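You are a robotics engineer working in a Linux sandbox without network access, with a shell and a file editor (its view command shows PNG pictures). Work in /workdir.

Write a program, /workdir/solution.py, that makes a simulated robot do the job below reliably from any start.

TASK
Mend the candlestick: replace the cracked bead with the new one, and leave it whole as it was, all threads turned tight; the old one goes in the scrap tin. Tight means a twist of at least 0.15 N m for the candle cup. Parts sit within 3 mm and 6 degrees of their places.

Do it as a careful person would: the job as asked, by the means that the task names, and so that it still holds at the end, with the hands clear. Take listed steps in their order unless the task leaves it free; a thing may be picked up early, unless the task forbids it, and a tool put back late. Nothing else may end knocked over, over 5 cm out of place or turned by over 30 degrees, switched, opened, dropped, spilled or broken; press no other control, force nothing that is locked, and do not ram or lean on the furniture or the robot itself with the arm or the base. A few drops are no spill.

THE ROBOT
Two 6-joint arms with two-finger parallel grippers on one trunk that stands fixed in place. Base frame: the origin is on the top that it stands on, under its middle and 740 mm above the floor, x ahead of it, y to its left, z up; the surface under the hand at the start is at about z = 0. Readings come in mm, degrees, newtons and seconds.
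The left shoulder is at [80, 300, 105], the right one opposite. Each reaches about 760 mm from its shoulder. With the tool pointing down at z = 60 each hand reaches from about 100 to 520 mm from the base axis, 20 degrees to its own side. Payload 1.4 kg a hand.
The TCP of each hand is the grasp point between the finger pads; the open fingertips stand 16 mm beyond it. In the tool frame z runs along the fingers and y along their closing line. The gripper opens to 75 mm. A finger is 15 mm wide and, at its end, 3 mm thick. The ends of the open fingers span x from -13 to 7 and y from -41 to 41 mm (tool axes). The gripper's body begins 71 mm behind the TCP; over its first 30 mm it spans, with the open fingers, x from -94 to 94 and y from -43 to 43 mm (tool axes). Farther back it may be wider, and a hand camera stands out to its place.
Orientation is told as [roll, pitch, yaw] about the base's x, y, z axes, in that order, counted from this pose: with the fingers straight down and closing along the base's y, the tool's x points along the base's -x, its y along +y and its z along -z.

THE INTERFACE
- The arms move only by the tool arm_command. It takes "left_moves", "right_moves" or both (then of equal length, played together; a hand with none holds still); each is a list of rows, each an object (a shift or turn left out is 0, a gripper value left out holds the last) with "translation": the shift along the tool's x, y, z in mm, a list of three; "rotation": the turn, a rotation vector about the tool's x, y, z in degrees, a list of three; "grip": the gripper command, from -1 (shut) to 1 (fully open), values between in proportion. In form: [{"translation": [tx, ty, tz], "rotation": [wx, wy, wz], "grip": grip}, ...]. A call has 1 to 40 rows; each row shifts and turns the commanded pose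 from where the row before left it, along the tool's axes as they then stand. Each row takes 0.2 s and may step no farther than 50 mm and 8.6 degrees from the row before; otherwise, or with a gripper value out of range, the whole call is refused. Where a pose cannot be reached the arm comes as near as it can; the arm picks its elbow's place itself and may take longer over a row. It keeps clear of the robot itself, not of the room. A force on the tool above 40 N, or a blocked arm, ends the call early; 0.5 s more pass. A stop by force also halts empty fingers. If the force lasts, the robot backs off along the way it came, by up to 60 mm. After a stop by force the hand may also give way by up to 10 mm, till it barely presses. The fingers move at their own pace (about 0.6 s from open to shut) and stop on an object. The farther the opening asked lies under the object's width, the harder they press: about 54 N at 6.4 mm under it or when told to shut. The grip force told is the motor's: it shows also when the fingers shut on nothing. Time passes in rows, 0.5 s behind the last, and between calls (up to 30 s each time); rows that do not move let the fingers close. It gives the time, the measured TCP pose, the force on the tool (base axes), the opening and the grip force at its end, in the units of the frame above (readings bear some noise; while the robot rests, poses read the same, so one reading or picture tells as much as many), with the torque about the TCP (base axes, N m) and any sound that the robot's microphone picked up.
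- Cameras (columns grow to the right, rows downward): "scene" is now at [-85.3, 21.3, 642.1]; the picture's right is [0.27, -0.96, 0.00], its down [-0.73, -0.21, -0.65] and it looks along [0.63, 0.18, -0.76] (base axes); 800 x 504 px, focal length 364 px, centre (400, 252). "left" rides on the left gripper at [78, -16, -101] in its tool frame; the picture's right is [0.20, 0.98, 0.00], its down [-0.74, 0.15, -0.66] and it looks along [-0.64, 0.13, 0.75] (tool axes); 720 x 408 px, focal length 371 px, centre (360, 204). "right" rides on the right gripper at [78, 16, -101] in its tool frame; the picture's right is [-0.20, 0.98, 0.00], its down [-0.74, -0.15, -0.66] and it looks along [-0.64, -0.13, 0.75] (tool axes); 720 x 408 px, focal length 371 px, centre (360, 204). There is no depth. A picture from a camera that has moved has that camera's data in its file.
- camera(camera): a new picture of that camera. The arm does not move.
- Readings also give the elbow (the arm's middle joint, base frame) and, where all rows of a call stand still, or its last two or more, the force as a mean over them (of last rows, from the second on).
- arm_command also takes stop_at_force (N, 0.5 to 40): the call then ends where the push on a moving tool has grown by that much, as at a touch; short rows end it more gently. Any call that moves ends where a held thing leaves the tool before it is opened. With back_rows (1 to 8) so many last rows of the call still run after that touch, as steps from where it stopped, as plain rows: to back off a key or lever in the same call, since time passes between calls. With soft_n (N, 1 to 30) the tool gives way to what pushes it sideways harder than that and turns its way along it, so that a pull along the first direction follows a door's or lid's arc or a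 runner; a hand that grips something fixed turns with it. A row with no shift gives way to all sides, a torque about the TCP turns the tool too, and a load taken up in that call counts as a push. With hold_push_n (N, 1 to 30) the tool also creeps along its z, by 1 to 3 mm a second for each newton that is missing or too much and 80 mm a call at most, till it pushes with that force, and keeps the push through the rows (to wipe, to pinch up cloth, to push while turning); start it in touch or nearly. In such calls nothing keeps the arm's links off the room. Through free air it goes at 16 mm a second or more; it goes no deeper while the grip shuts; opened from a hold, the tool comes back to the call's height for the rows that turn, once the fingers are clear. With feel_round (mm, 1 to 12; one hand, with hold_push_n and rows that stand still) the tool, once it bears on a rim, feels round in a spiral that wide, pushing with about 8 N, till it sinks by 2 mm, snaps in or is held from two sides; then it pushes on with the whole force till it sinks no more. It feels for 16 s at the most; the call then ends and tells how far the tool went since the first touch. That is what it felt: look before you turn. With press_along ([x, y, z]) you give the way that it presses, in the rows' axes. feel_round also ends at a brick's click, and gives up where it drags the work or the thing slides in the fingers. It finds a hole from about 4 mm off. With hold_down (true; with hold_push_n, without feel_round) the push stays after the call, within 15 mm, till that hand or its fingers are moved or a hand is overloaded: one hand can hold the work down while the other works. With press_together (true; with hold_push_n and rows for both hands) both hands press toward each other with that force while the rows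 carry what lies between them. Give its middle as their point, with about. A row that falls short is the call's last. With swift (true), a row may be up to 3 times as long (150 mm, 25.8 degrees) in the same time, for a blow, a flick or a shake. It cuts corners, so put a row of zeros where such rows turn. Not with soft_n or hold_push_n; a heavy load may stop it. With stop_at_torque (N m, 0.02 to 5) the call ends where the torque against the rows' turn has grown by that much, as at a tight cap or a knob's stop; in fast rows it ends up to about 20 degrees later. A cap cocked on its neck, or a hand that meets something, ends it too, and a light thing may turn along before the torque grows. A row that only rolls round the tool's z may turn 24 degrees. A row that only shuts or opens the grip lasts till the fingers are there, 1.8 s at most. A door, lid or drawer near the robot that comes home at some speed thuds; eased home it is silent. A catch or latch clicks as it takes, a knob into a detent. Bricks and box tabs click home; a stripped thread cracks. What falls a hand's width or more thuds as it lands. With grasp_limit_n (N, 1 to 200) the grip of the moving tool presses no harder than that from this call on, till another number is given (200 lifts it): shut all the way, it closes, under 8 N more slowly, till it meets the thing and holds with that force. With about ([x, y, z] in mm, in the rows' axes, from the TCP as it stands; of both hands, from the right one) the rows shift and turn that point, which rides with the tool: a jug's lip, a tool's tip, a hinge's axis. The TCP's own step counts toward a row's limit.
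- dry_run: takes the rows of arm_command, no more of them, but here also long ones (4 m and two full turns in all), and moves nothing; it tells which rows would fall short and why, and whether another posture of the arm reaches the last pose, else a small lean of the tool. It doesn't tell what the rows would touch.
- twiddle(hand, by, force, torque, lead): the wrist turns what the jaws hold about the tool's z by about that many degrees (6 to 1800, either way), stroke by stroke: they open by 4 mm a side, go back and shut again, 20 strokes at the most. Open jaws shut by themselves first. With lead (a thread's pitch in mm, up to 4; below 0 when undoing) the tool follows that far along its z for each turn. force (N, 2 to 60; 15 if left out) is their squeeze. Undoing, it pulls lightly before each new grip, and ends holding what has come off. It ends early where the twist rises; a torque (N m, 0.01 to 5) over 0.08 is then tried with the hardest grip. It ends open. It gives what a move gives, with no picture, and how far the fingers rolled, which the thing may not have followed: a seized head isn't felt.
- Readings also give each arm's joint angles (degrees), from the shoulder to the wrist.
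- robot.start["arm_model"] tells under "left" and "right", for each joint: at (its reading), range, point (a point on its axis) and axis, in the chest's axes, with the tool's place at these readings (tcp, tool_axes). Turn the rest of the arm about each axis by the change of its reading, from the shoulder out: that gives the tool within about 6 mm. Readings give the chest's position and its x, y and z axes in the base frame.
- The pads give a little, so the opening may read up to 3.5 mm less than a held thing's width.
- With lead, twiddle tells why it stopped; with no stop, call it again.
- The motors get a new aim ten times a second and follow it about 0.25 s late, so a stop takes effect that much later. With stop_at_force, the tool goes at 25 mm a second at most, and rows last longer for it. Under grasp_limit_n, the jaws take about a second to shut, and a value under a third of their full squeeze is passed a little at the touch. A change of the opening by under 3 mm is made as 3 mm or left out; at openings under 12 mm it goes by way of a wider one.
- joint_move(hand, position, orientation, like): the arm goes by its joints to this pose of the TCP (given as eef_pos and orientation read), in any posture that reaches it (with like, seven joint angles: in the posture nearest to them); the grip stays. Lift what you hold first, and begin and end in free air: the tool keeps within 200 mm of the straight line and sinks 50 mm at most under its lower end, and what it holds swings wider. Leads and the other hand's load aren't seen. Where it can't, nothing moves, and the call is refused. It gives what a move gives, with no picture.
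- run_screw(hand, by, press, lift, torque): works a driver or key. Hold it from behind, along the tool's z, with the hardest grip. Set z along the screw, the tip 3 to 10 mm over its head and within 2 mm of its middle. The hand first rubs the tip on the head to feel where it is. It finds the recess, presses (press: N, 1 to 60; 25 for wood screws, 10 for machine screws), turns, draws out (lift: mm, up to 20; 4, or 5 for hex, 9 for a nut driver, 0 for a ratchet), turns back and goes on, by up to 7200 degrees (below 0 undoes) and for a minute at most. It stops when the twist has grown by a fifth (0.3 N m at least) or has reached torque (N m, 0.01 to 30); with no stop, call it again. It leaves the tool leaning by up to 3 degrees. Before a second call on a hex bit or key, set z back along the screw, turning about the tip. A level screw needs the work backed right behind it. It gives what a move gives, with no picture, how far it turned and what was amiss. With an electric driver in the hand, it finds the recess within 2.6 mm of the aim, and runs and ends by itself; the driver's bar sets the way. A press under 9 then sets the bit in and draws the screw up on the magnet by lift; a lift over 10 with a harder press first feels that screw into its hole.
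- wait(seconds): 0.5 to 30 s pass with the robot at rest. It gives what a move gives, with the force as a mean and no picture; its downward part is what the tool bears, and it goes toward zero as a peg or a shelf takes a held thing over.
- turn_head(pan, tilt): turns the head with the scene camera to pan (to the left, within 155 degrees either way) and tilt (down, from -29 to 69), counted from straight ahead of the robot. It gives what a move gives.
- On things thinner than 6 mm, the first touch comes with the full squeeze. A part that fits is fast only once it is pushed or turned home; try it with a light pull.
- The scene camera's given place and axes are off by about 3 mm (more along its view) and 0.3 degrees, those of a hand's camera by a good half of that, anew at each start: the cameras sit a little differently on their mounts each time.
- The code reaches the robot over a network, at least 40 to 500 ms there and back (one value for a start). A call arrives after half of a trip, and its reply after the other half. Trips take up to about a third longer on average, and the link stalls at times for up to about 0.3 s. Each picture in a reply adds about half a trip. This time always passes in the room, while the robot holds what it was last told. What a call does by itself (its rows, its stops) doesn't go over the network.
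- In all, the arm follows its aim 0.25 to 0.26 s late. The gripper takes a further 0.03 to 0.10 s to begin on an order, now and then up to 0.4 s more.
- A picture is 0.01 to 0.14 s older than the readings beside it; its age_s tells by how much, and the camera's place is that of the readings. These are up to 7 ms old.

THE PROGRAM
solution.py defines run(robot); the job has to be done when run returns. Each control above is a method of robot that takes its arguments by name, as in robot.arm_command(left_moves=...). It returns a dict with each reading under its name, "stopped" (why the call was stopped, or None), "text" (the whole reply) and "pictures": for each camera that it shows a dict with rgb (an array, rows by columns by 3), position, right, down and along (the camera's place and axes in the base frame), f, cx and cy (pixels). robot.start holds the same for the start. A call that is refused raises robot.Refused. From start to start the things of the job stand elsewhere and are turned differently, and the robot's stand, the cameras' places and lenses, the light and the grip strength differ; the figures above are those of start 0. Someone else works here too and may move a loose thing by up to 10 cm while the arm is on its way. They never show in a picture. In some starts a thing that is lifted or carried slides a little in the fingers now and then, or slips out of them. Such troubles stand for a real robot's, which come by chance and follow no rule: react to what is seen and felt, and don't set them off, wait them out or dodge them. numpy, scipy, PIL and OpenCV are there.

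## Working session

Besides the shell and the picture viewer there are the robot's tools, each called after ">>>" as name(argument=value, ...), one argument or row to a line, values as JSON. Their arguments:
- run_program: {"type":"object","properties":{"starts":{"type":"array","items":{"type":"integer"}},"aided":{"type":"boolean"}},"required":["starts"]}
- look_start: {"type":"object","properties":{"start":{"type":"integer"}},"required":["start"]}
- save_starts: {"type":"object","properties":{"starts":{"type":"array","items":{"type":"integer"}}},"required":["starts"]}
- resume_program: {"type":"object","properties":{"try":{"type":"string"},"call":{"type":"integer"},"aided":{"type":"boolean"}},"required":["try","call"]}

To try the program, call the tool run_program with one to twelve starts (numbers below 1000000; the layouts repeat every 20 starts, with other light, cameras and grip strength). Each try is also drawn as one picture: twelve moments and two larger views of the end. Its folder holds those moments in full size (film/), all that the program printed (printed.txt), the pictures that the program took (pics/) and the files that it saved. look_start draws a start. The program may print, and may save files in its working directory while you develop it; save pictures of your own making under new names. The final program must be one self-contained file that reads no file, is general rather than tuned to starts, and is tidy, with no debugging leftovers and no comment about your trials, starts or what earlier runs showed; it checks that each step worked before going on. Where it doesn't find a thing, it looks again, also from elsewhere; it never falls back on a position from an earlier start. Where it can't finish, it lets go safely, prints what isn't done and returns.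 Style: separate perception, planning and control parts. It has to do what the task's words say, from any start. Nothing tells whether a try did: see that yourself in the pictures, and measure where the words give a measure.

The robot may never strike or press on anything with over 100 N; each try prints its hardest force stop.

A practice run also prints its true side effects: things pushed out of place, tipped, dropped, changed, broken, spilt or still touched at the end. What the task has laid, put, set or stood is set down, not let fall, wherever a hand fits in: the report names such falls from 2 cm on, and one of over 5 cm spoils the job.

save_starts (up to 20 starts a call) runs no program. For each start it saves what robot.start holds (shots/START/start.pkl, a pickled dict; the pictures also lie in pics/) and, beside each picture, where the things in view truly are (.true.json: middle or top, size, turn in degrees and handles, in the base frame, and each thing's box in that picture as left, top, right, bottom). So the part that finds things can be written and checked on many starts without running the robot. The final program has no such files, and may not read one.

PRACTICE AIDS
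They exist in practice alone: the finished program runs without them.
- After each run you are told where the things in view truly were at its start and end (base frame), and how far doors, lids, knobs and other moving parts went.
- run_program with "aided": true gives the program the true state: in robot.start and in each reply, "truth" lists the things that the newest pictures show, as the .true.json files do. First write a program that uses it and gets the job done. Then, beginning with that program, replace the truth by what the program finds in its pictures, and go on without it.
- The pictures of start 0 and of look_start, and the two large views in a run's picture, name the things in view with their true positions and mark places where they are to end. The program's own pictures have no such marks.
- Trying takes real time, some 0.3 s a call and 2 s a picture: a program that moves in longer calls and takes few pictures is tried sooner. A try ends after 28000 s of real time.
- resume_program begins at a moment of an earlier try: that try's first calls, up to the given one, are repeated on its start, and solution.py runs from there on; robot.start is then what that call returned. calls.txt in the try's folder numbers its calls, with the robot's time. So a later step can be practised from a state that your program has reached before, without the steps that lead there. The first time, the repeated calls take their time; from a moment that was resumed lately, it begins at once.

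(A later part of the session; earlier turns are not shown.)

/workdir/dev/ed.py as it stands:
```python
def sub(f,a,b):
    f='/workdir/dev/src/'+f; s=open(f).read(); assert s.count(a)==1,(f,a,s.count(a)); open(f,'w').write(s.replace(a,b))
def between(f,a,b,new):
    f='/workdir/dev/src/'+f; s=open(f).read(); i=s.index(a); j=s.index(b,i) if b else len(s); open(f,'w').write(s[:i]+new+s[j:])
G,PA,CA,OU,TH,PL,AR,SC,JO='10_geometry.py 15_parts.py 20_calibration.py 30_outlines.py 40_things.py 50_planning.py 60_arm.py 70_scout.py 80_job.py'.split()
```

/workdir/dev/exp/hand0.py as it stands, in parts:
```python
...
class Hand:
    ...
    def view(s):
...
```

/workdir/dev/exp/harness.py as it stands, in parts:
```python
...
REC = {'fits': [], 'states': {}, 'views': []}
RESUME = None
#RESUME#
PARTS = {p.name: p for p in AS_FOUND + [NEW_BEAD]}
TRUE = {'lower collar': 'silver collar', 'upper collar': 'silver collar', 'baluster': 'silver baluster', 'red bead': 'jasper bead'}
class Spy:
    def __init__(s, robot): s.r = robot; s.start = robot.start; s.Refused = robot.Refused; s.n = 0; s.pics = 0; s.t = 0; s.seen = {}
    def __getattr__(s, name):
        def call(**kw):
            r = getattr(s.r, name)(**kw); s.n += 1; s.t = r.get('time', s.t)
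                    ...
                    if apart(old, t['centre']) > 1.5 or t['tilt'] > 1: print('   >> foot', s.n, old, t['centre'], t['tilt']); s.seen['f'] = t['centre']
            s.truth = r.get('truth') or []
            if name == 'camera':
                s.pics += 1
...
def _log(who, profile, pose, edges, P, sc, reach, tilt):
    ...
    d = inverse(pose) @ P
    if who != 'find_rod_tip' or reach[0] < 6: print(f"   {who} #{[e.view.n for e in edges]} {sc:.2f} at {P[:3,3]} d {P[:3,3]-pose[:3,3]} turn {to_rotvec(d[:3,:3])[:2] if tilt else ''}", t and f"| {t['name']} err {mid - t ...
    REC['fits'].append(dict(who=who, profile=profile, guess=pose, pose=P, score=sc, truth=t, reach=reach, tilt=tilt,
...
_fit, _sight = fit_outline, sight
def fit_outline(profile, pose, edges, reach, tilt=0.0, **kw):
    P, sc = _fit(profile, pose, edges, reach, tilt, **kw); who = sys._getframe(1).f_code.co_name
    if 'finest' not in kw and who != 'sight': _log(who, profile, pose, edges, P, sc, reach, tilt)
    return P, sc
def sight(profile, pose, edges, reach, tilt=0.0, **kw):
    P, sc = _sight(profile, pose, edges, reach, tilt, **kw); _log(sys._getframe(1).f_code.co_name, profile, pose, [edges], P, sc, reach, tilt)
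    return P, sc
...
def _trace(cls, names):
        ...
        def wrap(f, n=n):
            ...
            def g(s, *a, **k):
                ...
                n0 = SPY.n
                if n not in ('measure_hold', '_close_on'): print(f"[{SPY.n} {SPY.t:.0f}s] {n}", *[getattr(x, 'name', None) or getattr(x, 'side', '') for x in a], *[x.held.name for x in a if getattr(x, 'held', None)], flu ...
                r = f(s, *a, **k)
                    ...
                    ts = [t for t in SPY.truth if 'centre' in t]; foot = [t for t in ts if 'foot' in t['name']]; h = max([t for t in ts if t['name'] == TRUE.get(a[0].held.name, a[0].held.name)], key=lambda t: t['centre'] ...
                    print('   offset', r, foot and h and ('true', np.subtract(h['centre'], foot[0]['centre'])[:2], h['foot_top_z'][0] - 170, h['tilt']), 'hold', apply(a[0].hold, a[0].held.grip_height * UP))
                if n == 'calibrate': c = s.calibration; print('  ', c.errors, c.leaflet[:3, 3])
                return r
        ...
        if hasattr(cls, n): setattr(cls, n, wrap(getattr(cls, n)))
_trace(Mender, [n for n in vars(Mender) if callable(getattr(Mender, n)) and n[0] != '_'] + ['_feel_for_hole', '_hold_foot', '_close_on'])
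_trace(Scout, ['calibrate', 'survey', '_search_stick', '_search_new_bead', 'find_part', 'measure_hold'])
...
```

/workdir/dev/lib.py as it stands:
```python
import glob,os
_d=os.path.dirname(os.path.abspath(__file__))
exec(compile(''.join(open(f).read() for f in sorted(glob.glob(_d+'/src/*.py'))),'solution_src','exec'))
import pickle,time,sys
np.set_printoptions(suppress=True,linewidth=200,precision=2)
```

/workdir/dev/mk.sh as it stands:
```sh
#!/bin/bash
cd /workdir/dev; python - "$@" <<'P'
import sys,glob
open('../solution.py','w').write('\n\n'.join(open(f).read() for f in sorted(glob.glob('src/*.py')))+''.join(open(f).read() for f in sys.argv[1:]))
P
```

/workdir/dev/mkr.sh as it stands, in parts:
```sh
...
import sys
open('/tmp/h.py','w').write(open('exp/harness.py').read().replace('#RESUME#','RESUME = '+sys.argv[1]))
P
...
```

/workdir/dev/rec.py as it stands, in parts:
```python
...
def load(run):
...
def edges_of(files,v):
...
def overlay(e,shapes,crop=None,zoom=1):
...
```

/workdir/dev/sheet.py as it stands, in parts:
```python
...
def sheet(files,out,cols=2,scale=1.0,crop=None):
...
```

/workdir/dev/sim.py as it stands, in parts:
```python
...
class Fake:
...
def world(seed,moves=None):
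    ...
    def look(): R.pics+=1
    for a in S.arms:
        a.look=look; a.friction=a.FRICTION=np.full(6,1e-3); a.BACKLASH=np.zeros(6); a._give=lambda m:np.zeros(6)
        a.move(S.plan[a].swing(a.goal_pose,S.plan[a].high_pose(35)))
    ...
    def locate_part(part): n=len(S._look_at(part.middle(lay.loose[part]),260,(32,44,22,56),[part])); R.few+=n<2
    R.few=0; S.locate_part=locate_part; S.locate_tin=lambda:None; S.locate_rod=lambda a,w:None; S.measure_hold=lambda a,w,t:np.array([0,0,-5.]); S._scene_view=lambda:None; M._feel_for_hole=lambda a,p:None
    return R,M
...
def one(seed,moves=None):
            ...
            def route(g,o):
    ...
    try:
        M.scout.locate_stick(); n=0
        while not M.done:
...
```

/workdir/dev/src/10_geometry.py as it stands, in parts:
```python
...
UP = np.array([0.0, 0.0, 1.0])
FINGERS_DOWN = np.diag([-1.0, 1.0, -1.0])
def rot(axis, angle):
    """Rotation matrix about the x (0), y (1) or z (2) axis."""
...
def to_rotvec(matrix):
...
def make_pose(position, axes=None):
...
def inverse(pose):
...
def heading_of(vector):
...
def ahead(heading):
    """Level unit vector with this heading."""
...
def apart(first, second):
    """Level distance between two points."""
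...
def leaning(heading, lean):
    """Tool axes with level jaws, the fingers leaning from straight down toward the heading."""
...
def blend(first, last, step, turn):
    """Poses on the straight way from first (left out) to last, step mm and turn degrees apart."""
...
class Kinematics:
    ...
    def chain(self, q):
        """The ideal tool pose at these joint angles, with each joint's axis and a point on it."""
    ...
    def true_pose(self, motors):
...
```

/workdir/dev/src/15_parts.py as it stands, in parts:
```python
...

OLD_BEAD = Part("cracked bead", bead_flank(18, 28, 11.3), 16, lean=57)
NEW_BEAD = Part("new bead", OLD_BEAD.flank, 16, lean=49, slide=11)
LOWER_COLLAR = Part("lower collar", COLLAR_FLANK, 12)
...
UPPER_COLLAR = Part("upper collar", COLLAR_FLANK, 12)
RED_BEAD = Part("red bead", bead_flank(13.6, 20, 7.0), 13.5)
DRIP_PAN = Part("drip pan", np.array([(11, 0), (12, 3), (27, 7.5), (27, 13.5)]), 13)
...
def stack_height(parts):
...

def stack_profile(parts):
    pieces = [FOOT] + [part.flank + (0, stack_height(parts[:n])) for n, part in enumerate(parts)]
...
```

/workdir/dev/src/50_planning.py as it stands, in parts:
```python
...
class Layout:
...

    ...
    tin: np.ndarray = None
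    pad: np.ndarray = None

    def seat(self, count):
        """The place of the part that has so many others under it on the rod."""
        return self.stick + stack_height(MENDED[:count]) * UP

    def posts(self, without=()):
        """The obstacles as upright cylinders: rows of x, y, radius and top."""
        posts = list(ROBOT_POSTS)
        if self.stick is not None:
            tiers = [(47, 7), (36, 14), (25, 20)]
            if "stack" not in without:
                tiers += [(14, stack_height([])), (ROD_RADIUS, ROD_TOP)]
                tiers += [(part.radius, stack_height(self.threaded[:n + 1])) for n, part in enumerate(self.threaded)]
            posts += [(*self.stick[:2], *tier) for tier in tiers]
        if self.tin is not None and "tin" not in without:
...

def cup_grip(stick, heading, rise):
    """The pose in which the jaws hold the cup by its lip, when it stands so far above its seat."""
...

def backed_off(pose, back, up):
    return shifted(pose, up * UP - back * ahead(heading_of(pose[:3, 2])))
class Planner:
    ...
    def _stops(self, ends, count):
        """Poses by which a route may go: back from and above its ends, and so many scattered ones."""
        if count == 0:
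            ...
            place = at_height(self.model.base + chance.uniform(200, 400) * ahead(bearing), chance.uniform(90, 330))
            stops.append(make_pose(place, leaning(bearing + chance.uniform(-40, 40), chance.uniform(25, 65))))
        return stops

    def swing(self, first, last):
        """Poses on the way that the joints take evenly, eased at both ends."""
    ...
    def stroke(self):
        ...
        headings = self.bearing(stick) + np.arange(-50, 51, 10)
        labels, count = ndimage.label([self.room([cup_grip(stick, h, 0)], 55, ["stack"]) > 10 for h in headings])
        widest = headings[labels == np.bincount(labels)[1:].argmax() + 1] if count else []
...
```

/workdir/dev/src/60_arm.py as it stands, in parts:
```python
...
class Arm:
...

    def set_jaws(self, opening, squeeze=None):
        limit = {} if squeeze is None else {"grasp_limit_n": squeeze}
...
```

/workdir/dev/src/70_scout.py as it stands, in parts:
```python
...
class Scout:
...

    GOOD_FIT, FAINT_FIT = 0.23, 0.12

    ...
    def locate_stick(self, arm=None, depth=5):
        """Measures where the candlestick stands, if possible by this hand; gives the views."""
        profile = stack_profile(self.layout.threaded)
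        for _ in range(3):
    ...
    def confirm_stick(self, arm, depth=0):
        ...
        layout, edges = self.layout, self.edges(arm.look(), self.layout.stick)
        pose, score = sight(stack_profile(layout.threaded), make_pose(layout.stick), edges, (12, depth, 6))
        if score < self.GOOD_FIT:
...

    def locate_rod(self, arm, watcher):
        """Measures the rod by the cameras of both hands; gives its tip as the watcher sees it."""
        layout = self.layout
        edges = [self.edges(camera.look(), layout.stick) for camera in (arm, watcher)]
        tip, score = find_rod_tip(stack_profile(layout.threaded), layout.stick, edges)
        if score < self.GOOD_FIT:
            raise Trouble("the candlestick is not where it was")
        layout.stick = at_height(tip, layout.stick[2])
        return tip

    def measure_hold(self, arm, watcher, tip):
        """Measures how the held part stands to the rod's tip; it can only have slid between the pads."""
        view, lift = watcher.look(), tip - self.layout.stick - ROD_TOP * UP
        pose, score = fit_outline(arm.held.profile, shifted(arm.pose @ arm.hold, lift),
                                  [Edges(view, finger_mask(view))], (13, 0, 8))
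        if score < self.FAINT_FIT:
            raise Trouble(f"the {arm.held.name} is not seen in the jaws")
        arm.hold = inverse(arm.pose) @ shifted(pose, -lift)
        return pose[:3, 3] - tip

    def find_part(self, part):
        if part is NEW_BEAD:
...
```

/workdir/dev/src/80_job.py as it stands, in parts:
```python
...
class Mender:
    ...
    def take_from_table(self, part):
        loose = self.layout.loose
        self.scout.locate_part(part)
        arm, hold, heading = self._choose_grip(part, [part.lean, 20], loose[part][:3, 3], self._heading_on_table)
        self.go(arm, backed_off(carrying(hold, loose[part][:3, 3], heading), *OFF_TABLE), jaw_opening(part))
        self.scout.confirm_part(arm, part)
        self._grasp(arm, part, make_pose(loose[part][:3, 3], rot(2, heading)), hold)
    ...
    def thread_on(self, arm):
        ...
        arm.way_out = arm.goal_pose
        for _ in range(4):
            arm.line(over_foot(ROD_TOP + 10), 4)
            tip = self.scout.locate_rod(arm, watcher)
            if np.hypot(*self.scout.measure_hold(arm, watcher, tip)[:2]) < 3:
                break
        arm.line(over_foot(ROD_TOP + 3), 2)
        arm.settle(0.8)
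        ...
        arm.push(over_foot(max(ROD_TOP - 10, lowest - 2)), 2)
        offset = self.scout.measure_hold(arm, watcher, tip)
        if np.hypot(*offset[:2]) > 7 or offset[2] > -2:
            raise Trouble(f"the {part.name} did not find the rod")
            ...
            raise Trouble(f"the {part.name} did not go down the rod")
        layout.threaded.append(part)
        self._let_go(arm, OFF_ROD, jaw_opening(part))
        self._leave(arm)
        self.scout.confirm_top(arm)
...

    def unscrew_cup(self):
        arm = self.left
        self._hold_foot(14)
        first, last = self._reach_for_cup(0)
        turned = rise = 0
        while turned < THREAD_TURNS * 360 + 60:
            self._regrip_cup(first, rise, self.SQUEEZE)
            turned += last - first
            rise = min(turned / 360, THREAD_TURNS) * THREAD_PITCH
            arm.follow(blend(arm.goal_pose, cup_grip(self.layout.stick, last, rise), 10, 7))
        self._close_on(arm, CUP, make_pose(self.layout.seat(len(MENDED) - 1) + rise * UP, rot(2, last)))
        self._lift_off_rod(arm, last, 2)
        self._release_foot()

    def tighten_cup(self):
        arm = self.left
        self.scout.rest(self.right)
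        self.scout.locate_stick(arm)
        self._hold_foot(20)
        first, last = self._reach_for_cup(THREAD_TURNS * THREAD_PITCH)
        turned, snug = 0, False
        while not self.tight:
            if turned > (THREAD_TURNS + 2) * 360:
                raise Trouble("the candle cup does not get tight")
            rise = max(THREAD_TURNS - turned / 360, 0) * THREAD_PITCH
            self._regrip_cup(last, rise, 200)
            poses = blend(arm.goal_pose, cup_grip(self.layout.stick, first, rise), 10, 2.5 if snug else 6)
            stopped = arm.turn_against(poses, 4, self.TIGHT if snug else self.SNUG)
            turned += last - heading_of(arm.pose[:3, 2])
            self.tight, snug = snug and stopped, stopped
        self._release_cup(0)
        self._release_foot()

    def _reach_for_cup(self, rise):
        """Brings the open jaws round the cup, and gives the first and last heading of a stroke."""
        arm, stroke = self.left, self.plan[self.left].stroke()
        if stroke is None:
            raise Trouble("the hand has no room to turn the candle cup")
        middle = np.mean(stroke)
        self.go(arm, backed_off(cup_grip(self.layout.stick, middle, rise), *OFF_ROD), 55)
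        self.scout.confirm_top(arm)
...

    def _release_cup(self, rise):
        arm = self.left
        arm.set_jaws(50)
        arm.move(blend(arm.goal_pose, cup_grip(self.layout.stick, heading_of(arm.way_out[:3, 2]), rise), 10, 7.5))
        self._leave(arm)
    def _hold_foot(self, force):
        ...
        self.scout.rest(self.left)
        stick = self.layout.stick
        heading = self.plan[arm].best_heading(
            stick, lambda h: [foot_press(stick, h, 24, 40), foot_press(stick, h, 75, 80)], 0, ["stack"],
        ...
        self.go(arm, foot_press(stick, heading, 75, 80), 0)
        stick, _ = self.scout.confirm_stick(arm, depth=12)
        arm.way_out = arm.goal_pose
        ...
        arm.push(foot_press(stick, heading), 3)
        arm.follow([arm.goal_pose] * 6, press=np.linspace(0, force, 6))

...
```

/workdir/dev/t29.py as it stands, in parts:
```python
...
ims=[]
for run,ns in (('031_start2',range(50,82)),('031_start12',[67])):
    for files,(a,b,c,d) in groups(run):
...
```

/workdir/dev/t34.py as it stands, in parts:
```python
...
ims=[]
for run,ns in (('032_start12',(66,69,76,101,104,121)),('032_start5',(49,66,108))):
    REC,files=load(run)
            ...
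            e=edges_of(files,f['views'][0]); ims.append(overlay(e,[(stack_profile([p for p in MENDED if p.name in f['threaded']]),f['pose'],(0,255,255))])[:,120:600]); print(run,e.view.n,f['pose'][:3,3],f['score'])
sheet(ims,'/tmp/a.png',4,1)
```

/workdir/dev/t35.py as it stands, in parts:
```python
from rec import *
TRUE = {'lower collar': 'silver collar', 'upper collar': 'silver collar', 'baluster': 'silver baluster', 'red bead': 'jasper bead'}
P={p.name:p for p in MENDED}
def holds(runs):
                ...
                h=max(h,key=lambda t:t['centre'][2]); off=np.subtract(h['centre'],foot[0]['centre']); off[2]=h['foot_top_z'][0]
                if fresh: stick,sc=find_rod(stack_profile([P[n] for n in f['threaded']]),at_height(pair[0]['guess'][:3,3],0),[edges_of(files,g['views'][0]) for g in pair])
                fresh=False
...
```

```bash
cd /workdir/dev; cat > t36.py <<'E'
from t35 import *
H=[h for h in holds(['032_start5','032_start12','032_start2']) if 'bead' in h[1].name]
L=[]
for run in ['032_start5','032_start12','032_start2','031_start2','031_start3']:
    REC,files=load(run); L+=[(f,edges_of(files,f['views'][0])) for f in REC['fits'] if f['who'] in('locate_part','confirm_part') and f['truth'] and 'bead' in f['truth']['name']]
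for name,h,rs,fl in (('new bead',28,(17.6,18),(6,8,9.5,11.3)),('red bead',20,(13,13.6),(4,5.5,7,8.3))):
  for r in rs:
    for flat in fl:
        prof=np.vstack([bead_flank(r,h,flat),(3.7,h)]); o=[]
        for run,part,e,guess,stick,sc,true in H:
            if part.name==name:
                p,s=fit_outline(prof,make_pose(true,guess[:3,:3]),[e],(4,0,5)); p2,s2=fit_outline(prof,make_pose(true,guess[:3,:3]),[Edges(e.view)],(4,0,5)); o.append((p[2,3]-true[2],s,p2[2,3]-true[2],s2))
        t=[sight(prof,f['pose'],e,(2,4,3))[1] for f,e in L if f['profile'][-1,1]==h]
        print(name,r,flat,np.mean(o,0),np.std(o,0)[::2],round(np.mean(t),3),len(t))
E
python t36.py
```

```text
new bead 17.6 6 [0.96 0.71 1.34 0.42] [0.74 0.64] 0.601 35
new bead 17.6 8 [1.4  0.68 1.69 0.43] [0.79 0.69] 0.599 35
new bead 17.6 9.5 [1.8  0.6  1.87 0.35] [0.85 0.71] 0.571 35
new bead 17.6 11.3 [2.77 0.48 2.8  0.25] [1.06 0.91] 0.463 35
new bead 18 6 [1.02 0.66 1.44 0.38] [0.75 0.69] 0.585 35
new bead 18 8 [1.33 0.63 1.7  0.39] [0.83 0.75] 0.584 35
new bead 18 9.5 [1.73 0.56 1.83 0.33] [0.98 0.82] 0.552 35
new bead 18 11.3 [2.69 0.46 2.21 0.24] [1.3 1. ] 0.459 35
red bead 13 4 [0.81 0.76 0.78 0.35] [0.73 0.73] 0.586 11
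red bead 13 5.5 [1.15 0.76 1.37 0.38] [0.75 0.74] 0.569 11
red bead 13 7 [1.65 0.72 1.78 0.38] [0.73 0.7 ] 0.495 11
red bead 13 8.3 [2.06 0.6  1.94 0.26] [0.74 0.69] 0.384 11
red bead 13.6 4 [0.94 0.62 0.97 0.28] [0.6  0.53] 0.517 11
red bead 13.6 5.5 [1.31 0.63 1.5  0.32] [0.68 0.7 ] 0.495 11
red bead 13.6 7 [1.81 0.61 1.84 0.31] [0.67 0.69] 0.435 11
red bead 13.6 8.3 [2.06 0.55 2.41 0.26] [0.79 0.47] 0.442 11
```

```bash
cd /workdir/dev; cat > /tmp/e.py <<'E'
from ed import *
sub(PA,'bead_flank(18, 28, 11.3)','bead_flank(17.7, 28, 6)')
sub(PA,'bead_flank(13.6, 20, 7.0)','bead_flank(13, 20, 4.5)')
E
./py /tmp/e.py; cat > t37.py <<'E'
from rec import *
P={p.name:p for p in MENDED+[OLD_BEAD]}; ims=[]
for run,ns in (('032_start3',(34,35)),('032_start12',None)):
    REC,files=load(run)
    for f in REC['fits']:
        if f['who']=='confirm_stick' and (ns is None or f['views'][0][0] in ns) or (ns and f['views'][0][0] in ns):
            e=edges_of(files,f['views'][0]); th=[P[n] for n in f['threaded']]; e.hidden[:]=False
            ims.append(overlay(e,[],(f['pose'][:3,3]+[0,0,stack_height(th)-8],120,140),2))
sheet(ims,'/tmp/a.png',8,1)
E
python t37.py
```

```text
(no output)
```

View /tmp/a.png

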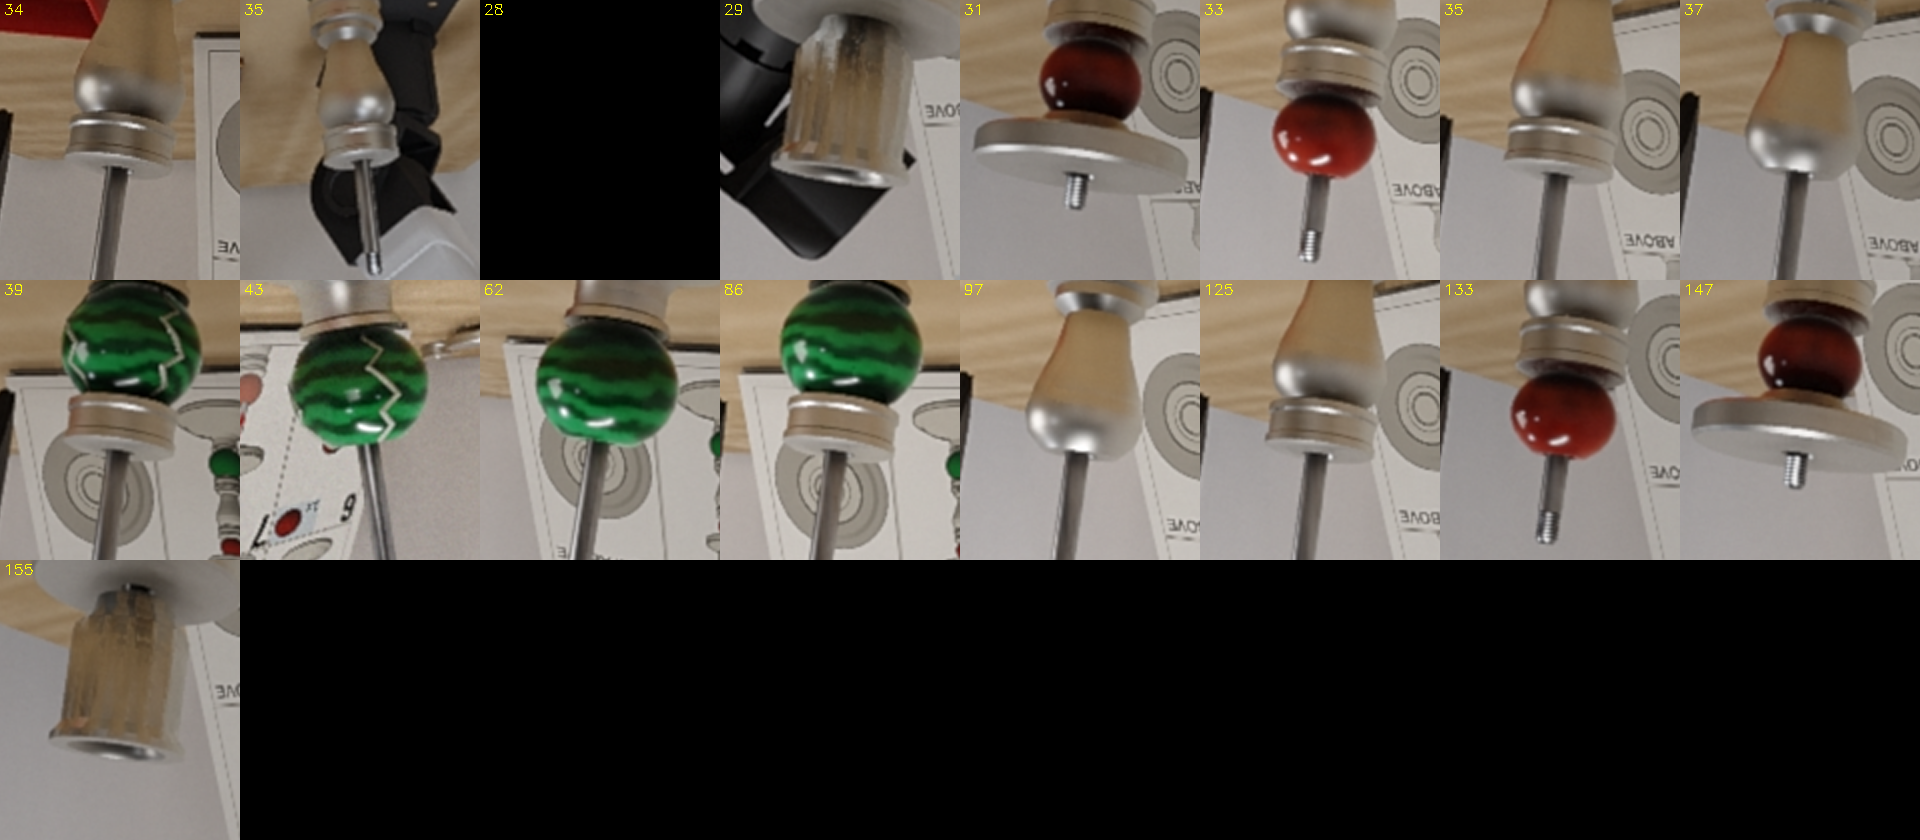

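```bash
cd /workdir/dev; cat > /tmp/e.py <<'E'
from ed import *
between(TH,'def sits_on_rod(','def colour_mask(','''def bare_rod_support(edges, seat, length):
    """How well the view shows both edges of the bare rod, over this length above a place on it."""
    sideways = ahead(heading_of(seat - edges.view.origin) + 90)
    axis = seat + np.arange(2, length - 1.5, 0.5)[:, None] * UP
    shifts = np.arange(-2, 2.1, 0.25)[:, None] * sideways
    supports = [edges.support(axis + side * ROD_RADIUS * sideways, np.tile(UP, (len(axis), 1)), shifts, 0.8)
                for side in (-0.95, 0.95)]
    return np.mean(supports, axis=2).min(axis=0).max()


def sits_on_rod(part, seat, edges):
    """Whether the views show this part at this place, rather than bare rod."""
    bare = np.mean([bare_rod_support(one, seat, min(part.height, ROD_TOP - seat[2])) for one in edges])
    return fit_outline(part.profile, make_pose(seat), edges, (1, 1, 2), finest=0.5)[1], bare


''')
E
./py /tmp/e.py; cat > t38.py <<'E'
from rec import *
P={p.name:p for p in MENDED+[OLD_BEAD]}; R={}
for run in sorted(glob.glob('../runs/03[0-2]*')):
    run=os.path.basename(run); REC,files=load(run)
    for f in REC['fits']:
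        if f['who'] in('confirm_stick','locate_stick') and 'threaded' in f and f['score']>.22:
            es=[edges_of(files,v) for v in f['views']]; th=[P[n] for n in f['threaded']]; st=f['pose'][:3,3]; ts=[t for v in f['views'] for t in v[5] if 'centre' in t]
            foot=[t for t in ts if 'foot' in t['name']]
            if not foot or foot[0]['tilt']: continue
            for n in (len(th)-1,len(th)):
                if 0<=n<7:
                    part=MENDED[n]; z=stack_height(MENDED[:n]); on=any(apart(t['centre'],foot[0]['centre'])<4 and abs(t['centre'][2]-z-part.height/2)<5 and 'foot' not in t['name'] for t in ts)
                    seat=st+z*UP+(4*UP if part is CUP and NEW_BEAD in th else 0)
                    if not any(e.sees(seat[None]+[0,0,5]).all() for e in es): continue
                    R.setdefault((f['who'],part.name,on),[]).append(sits_on_rod(part,seat,es))
for k in sorted(R):
    a=np.array(R[k]); d=a[:,0]-a[:,1]; print(*k,len(a),'part',np.percentile(a[:,0],[0,50,100]),'bare',np.percentile(a[:,1],[0,50,100]),'diff',np.sort(d)[:3] if k[2] else np.sort(d)[-3:])
E
python t38.py; cat > st.py <<'E'
from sim import *
PARTS = {p.name: p for p in AS_FOUND + [NEW_BEAD]}
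def _rich(x):
    if isinstance(x, tuple) and x[:1] == ('PART',): return PARTS[x[1]]
    if isinstance(x, list): return [_rich(v) for v in x]
    if isinstance(x, dict): return {_rich(k): _rich(v) for k, v in x.items()}
    return x
def state(run,call):
    old=pickle.load(open(f'../runs/{run}/log.pkl','rb')); R,M=world(int(run.split('start')[1]))
    for n,o in dict(M=M,S=M.scout,lay=M.layout,T=M.layout.tabletop,L=M.left,R=M.right,KL=M.left.model,KR=M.right.model).items(): vars(o).update(_rich(old['states'][call][n]))
    for a in M.arms:
        P=a.model.chain(a.goal)[0]; R.P[a.side]=a.aim=P; R.r[a.side+'_eef_pos']=P[:3,3]; R.r[a.side+'_orientation']=Rotation.from_matrix(P[:3,:3]@FINGERS_DOWN).as_euler('xyz',degrees=True); a.reply=R.r
    return R,M
E
cat > /tmp/t.py <<'E'
from st import *
R,M=state('032_start2',283); a=M.left; P=M.plan[a]
print(a.goal_pose[:3,3],heading_of(a.goal_pose[:3,2]),a.model.motors_for(a.goal_pose),P.gaps([a.goal_pose],57),P.gaps([a.goal_pose],75),M.right.pose[:3,3],M.layout.stick,M.layout.loose.keys())
for w in (['stack'],['table'],['pad']): print(w,P.gaps([a.goal_pose],75,w))
h,f,u=arm_spheres(a,a.goal_pose,75); print(sphere_gaps(h,u).min(), np.sort(M.layout.gaps(h[:,:3])-h[:,3])[:3])
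print(P.route(P.high_pose(35),57) is None, P.route(P.high_pose(35),75) is None, M.plan[M.right].route(M.plan[M.right].high_pose(35),75) is None)
for k,s in enumerate(P._stops([a.goal_pose],1)[:11]): print(k,round(a.model.slack(s)),P.gaps([s],75),end=';')
E
./py /tmp/t.py
```

```text
confirm_stick baluster False 18 part [-0.04  0.09  0.14] bare [0.35 0.45 0.63] diff [-0.3  -0.26 -0.22]
confirm_stick baluster True 14 part [0.33 0.38 0.46] bare [-0.17 -0.12 -0.06] diff [0.39 0.42 0.43]
confirm_stick candle cup False 14 part [0.02 0.08 0.12] bare [0.25 0.46 0.58] diff [-0.28 -0.24 -0.17]
confirm_stick candle cup True 29 part [0.15 0.35 0.45] bare [0.07 0.33 0.6 ] diff [-0.24 -0.18 -0.1 ]
confirm_stick drip pan False 14 part [-0.02 -0.    0.05] bare [0.58 0.64 0.77] diff [-0.59 -0.58 -0.57]
confirm_stick drip pan True 14 part [0.29 0.36 0.39] bare [-0.24 -0.2  -0.15] diff [0.48 0.5  0.51]
confirm_stick lower collar False 19 part [-0.05  0.06  0.17] bare [0.14 0.66 0.72] diff [-0.12 -0.05  0.  ]
confirm_stick lower collar True 15 part [0.2  0.23 0.32] bare [-0.25 -0.22 -0.13] diff [0.4  0.4  0.41]
confirm_stick new bead False 2 part [-0.06  0.01  0.08] bare [0.43 0.55 0.67] diff [-0.73 -0.35]
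confirm_stick new bead True 15 part [0.33 0.48 0.57] bare [-0.38 -0.25 -0.11] diff [0.63 0.64 0.67]
confirm_stick red bead False 17 part [-0.07 -0.04 -0.01] bare [0.39 0.68 0.71] diff [-0.55 -0.44 -0.43]
confirm_stick red bead True 14 part [0.6  0.66 0.67] bare [-0.43 -0.32 -0.24] diff [0.87 0.9  0.9 ]
confirm_stick upper collar False 15 part [-0.06 -0.03  0.06] bare [0.47 0.68 0.75] diff [-0.61 -0.59 -0.51]
confirm_stick upper collar True 17 part [0.15 0.22 0.29] bare [-0.25 -0.17 -0.09] diff [0.28 0.29 0.31]
locate_stick baluster False 5 part [-0.06 -0.03  0.05] bare [0.47 0.55 0.66] diff [-0.59 -0.55 -0.41]
locate_stick baluster True 5 part [0.35 0.37 0.39] bare [-0.07 -0.06  0.05] diff [0.31 0.4  0.42]
locate_stick candle cup True 20 part [0.04 0.27 0.47] bare [-0.01  0.27  0.42] diff [-0.32 -0.29 -0.24]
locate_stick lower collar False 13 part [-0.11 -0.05  0.04] bare [0.34 0.42 0.69] diff [-0.37 -0.35 -0.35]
locate_stick lower collar True 1 part [0.23 0.23 0.23] bare [-0.28 -0.28 -0.28] diff [0.5]
locate_stick new bead False 13 part [-0.09 -0.07 -0.04] bare [0.37 0.52 0.59] diff [-0.53 -0.45 -0.44]
locate_stick new bead True 4 part [0.44 0.52 0.62] bare [-0.2  -0.14 -0.06] diff [0.58 0.58 0.66]
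locate_stick red bead False 4 part [-0.01 -0.    0.01] bare [0.55 0.58 0.6 ] diff [-0.59 -0.57 -0.54]
locate_stick upper collar False 6 part [-0.08 -0.03  0.01] bare [0.49 0.63 0.69] diff [-0.61 -0.58 -0.57]
locate_stick upper collar True 4 part [0.32 0.33 0.34] bare [-0.25 -0.2  -0.15] diff [0.47 0.49 0.57]
[119.65 156.23  77.01] -4.370342552683843 [103.14 -25.9  140.9   71.87 138.79  99.94] [24.36] [16.03] [198.5   49.21 189.25] [179.2  151.67   5.28] dict_keys([Part(name='candle cup', flank=array([[11. ,  0. ],
       [11.5,  3. ],
       [14.8,  7.5],
       [14.8, 32. ],
       [17. , 35. ],
       [17. , 37.5]]), grip_height=34, lean=45.0, bore=11.5, slide=4), Part(name='drip pan', flank=array([[11. ,  0. ],
       [12. ,  3. ],
       [27. ,  7.5],
       [27. , 13.5]]), grip_height=13, lean=45.0, bore=3.7, slide=0.0), Part(name='red bead', flank=array([[ 4.5 ,  0.  ],
       [ 7.95,  1.57],
       [10.67,  3.91],
       [12.4 ,  6.81],
       [13.  , 10.  ],
       [12.4 , 13.19],
       [10.67, 16.09],
       [ 7.95, 18.43],
       [ 4.5 , 20.  ]]), grip_height=13.5, lean=45.0, bore=3.7, slide=0.0), Part(name='upper collar', flank=array([[14,  0],
       [14, 12]]), grip_height=12, lean=45.0, bore=3.7, slide=0.0), Part(name='baluster', flank=array([[11.5,  0. ],
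       [11.5,  3. ],
       [ 8. ,  6. ],
       [ 9.2, 12. ],
       [13. , 22. ],
       [14.9, 29. ],
       [14.5, 34. ],
       [12.5, 38. ],
       [10. , 40. ]]), grip_height=32, lean=45.0, bore=3.7, slide=0.0), Part(name='lower collar', flank=array([[14,  0],
       [14, 12]]), grip_height=12, lean=45.0, bore=3.7, slide=0.0)])
['stack'] [16.03]
['table'] [16.03]
['pad'] [16.03]
22.72945991420194 [16.03 30.99 32.99]
True True False
0 2 [34.81];1 -16 [32.35];2 -39 [32.57];3 -5 [10.64];4 -12 [26.48];5 -26 [36.47];6 -47 [40.85];7 -22 [29.84];8 -27 [37.78];9 -33 [42.07];10 -51 [38.1];
```

```bash
cd /workdir/dev; cat > /tmp/e.py <<'E'
from ed import *
between(TH,'def sits_on_rod(','def colour_mask(','''def sits_on_rod(part, seat, edges):
    """Whether the views show this part at this place, rather than bare rod (which the cup's flutes mimic)."""
    _, support = fit_outline(part.profile, make_pose(seat), edges, (1, 1, 3), finest=0.5)
    if part is not CUP:
        support -= np.mean([bare_rod_support(one, seat, part.height) for one in edges])
    return support > 0.15


''')
between(PA,'def stack_profile(',None,'''def stack_profile(parts, cup_rise=0.0):
    pieces = [FOOT] + [part.flank + (0, stack_height(parts[:n]) + cup_rise * (part is CUP))
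                       for n, part in enumerate(parts)]
    top = pieces[-1][-1, 1]
    rod = [(ROD_RADIUS, top), (ROD_RADIUS, ROD_TOP - 1.5), (ROD_RADIUS - 1.5, ROD_TOP), (0, ROD_TOP)]
    return np.vstack(pieces + [[(CUP.bore, top)] if CUP in parts else rod])
''')
sub(PL,'''    pad: np.ndarray = None

    def seat(self, count):
        """The place of the part that has so many others under it on the rod."""
        return self.stick + stack_height(MENDED[:count]) * UP
''','''    pad: np.ndarray = None
    cup_turns: float = 0.0                        # by which the cup has been unscrewed

    @property
    def cup_rise(self):
        return np.clip(self.cup_turns, 0, THREAD_TURNS) * THREAD_PITCH

    @property
    def profile(self):
        return stack_profile(self.threaded, self.cup_rise)

    def seat(self, count):
        """The place of the part that has so many others under it on the rod."""
        return self.stick + (stack_height(MENDED[:count]) + self.cup_rise * (MENDED[count] is CUP)) * UP
''')
sub(PL,'''            stops.append(make_pose(place, leaning(bearing + chance.uniform(-40, 40), chance.uniform(25, 65))))
''','''            stops.append(make_pose(place, leaning(bearing + chance.uniform(-40, 40), chance.uniform(25, 65))))
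        for end in ends * (count // 2 - 15):
            stops.append(self.model.true_pose(self.model.motors_for(end) + chance.normal(0, chance.uniform(5, 25), 6)))
''')
sub(PL,'''back from and above its ends, and so many scattered ones."""''','''back from and above its ends, scattered ones, and some near the ends."""''')
s=open('src/'+SC).read().replace('stack_profile(self.layout.threaded)','self.layout.profile').replace('stack_profile(layout.threaded)','layout.profile'); open('src/'+SC,'w').write(s)
between(SC,'    def locate_rod(','    def find_part(','''    def locate_rod(self, arm, watcher):
        """Corrects the candlestick's place by the cameras of both hands, which are level with its tip."""
        layout = self.layout
        edges = [self.edges(camera.look(), layout.stick) for camera in (arm, watcher)]
        stick, score = find_rod(layout.profile, layout.stick, edges)
        if score < self.FAIR_FIT:
            raise Trouble("the candlestick is not where it was")
        layout.stick = stick
        return edges[1].view

    def measure_hold(self, arm, view):
        """Corrects the held part's place between the pads by a view from the side; gives that place."""
        pose, score = fit_outline(arm.held.profile, arm.pose @ arm.hold, [Edges(view, finger_mask(view))],
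                                  (13, 0, 9), trust=0.5)
        if score < self.FAINT_FIT:
            raise Trouble(f"the {arm.held.name} is not seen in the jaws")
        arm.hold = inverse(arm.pose) @ pose
        return pose[:3, 3]

''')
sub(SC,'GOOD_FIT, FAINT_FIT = 0.23, 0.12','GOOD_FIT, FAIR_FIT, FAINT_FIT = 0.23, 0.18, 0.11')
between(JO,'''        for _ in range(4):
            arm.line(over_foot(ROD_TOP + 10), 4)''','''        arm.line(over_foot(ROD_TOP + 3), 2)''','''        for _ in range(4):
            arm.line(over_foot(ROD_TOP + 10), 4)
            self.scout.measure_hold(arm, self.scout.locate_rod(arm, watcher))
            if apart(over_foot(ROD_TOP)[:3, 3], arm.pose[:3, 3]) < 4.5:
                break
''')
sub(JO,'''        offset = self.scout.measure_hold(arm, watcher, tip)
        if np.hypot(*offset[:2]) > 7 or offset[2] > -2:''','''        hold, place = arm.hold, self.scout.measure_hold(arm, watcher.look())
        arm.hold = hold
        if apart(place, layout.stick) > 8 or place[2] - layout.stick[2] > ROD_TOP - 1.5:''')
sub(JO,'''        layout.threaded.append(part)
        self._let_go(arm, OFF_ROD''','''        layout.threaded.append(part)
        layout.cup_turns = THREAD_TURNS
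        self._let_go(arm, OFF_ROD''')
between(JO,'    def unscrew_cup(','    def _release_cup(','''    def unscrew_cup(self):
        arm, layout = self.left, self.layout
        self._hold_foot(14)
        first, last = self._reach_for_cup()
        while layout.cup_turns < THREAD_TURNS + 0.16:
            self._regrip_cup(first, self.SQUEEZE)
            layout.cup_turns += (last - first) / 360
            arm.follow(blend(arm.goal_pose, layout.cup_grip(last), 10, 7))
        self._close_on(arm, CUP, make_pose(layout.seat(len(MENDED) - 1), rot(2, last)))
        self._lift_off_rod(arm, last, 2)
        self._release_foot()

    def tighten_cup(self):
        arm, layout = self.left, self.layout
        self.scout.rest(self.right)
        self.scout.locate_stick(arm)
        self._hold_foot(20)
        first, last = self._reach_for_cup()
        snug = False
        while not self.tight:
            if layout.cup_turns < -2:
                raise Trouble("the candle cup does not get tight")
            self._regrip_cup(last, 200)
            poses = blend(arm.goal_pose, layout.cup_grip(first), 10, 2.5 if snug else 6)
            stopped = arm.turn_against(poses, 4, self.TIGHT if snug else self.SNUG)
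            layout.cup_turns -= (last - heading_of(arm.pose[:3, 2])) / 360
            self.tight, snug = snug and stopped, stopped
        self._release_cup()
        self._release_foot()

    def _reach_for_cup(self):
        """Brings the open jaws round the cup, and gives the first and last heading of a stroke."""
        arm, stroke = self.left, self.plan[self.left].stroke()
        if stroke is None:
            raise Trouble("the hand has no room to turn the candle cup")
        middle = np.mean(stroke)
        self.go(arm, backed_off(self.layout.cup_grip(middle), *OFF_ROD), 55)
        self.scout.confirm_top(arm)
        arm.way_out = arm.goal_pose
        arm.line(self.layout.cup_grip(middle), 6)
        return stroke

    def _regrip_cup(self, heading, force):
        self.left.set_jaws(50)
        self.left.move(blend(self.left.goal_pose, self.layout.cup_grip(heading), 10, 7.5))
        self._squeeze(self.left, CUP, force)

''')
sub(JO,'def _release_cup(self, rise):','def _release_cup(self):')
sub(JO,'cup_grip(self.layout.stick, heading_of(arm.way_out[:3, 2]), rise)','self.layout.cup_grip(heading_of(arm.way_out[:3, 2]))')
between(PL,'def cup_grip(','def backed_off(','')
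sub(PL,'''    def posts(self''','''    def cup_grip(self, heading):
        """The pose in which the jaws hold the cup by its lip."""
        return make_pose(self.stick + (stack_height(MENDED) - 3.5 + self.cup_rise) * UP, leaning(heading, 45))

    def posts(self''')
sub(PL,'''        stick = self.layout.stick
        headings = self.bearing(stick) + np.arange(-50, 51, 10)''','''        headings = self.bearing(self.layout.stick) + np.arange(-50, 51, 10)''')
sub(PL,'[cup_grip(stick, h, 0)]','[self.layout.cup_grip(h)]')
sub(JO,'np.linspace(0, force, 6))','np.linspace(0, min(force, arm.hardest_press()), 6))')
sub(AR,'''    def set_jaws(''','''    def hardest_press(self):
        """The force beyond which the arm would be aimed so far past its pose that it counts as blocked."""
        here, aimed = (self.model.chain(self.goal + force * self._give(self.goal))[0] for force in (0, 1))
        step = inverse(here) @ aimed
        return min(125 / np.linalg.norm(step[:3, 3]), 23.5 / np.linalg.norm(to_rotvec(step[:3, :3])))

    def set_jaws(''')
s=open('exp/harness.py').read()
s=s.replace("RESUME = None\n","""RESUME = None
import builtins
LOG = open('log.txt', 'w')
def print(*a, **k):
    t = ' '.join(str(x) for x in a).replace('; the commanded pose is now the measured one', '').replace('array', ''); LOG.write(t + '\\n'); LOG.flush()
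    if not t.startswith((' ', '[')) or t.startswith('   >> MOVED'): builtins.print(SPY.n, t[-500:])
""")
s=s.replace("def fit_outline(profile, pose, edges, reach, tilt=0.0, **kw):\n    P, sc = _fit(profile, pose, edges, reach, tilt, **kw)","def fit_outline(profile, pose, edges, reach, **kw):\n    tilt = 0; P, sc = _fit(profile, pose, edges, reach, **kw)")
s=s.replace("def sight(profile, pose, edges, reach, tilt=0.0, **kw):\n    P, sc = _sight(profile, pose, edges, reach, tilt, **kw)","def sight(profile, pose, edges, reach, **kw):\n    tilt = 0; P, sc = _sight(profile, pose, edges, reach, **kw)")
s=s.replace("who != 'find_rod_tip'","who != 'find_rod'").replace(" turn {to_rotvec(d[:3,:3])[:2] if tilt else ''}","")
s=s.replace("print('   offset', r, ","print('   offset', r - s.layout.stick - 170 * UP, ")
s=s.replace("                if n == 'calibrate':","""                if n == '_regrip_cup':
                    ts = {t['name']: t for t in SPY.truth if 'centre' in t}; c, f = ts.get('candle cup'), ts.get('candlestick foot')
                    print('   cup', round(s.layout.cup_turns, 2), c and (c['yaw'], c['centre'][2]), f and f['yaw'], c and f and (c['yaw'] - f['yaw'] + 180) % 360 - 180, 'twist', SPY.tw)
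                if n == 'calibrate':""")
s=s.replace("if n not in ('measure_hold', '_close_on')","if n not in ('measure_hold', '_close_on', '_regrip_cup')").replace("'_hold_foot', '_close_on'])","'_hold_foot', '_close_on', '_regrip_cup'])")
s=s.replace("            s.truth = r.get('truth') or []","            s.truth = r.get('truth') or []\n            if len(kw.get('left_moves') or []) > 5 and r['left_grip_width'] < 45: s.tw = r['left_wrist_torque'][2]").replace("s.seen = {}","s.seen = {}; s.tw = 0")
open('exp/harness.py','w').write(s)
s=open('sim.py').read()
s=s.replace("S.measure_hold=lambda a,w,t:np.array([0,0,-5.])","S.measure_hold=lambda a,w:(a.pose@a.hold)[:3,3]").replace("a._give=lambda m:np.zeros(6)","a._give=lambda m:np.full(6,1e-6)")
open('sim.py','w').write(s)
E
./py /tmp/e.py; cat > /tmp/t.py <<'E'
from st import *
R,M=state('032_start2',283); a=M.left; P=M.plan[a]; t=time.time()
print(len(P.route(P.high_pose(35),57)), len(P.route(P.high_pose(35),75)),time.time()-t)
E
./py /tmp/t.py; python sim.py 2;  ./mk.sh exp/harness.py
cat > lg.sh <<'E'
#!/bin/bash
# lg.sh RUN [pattern]: compact log
grep -E "^\[|Trouble|>>|!!|passes|offset${2:+|$2}" /workdir/runs/$1/log.txt | cut -c1-150 | awk '/^\[/{l=$0; next} {if(l)print l; l=""; print}'
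E
chmod +x lg.sh
```

```text
2 3 2.0724754333496094
2 [193. 152.] ok 381 3596 56 few 0 [('stroke', 100), 227, 112, 112, 112, 107, 107, 122, ('stroke', 100)] slowest (0.8, 2, (22, '_look_at')) legs 3 gap (17, 'take_from_table') 14
```

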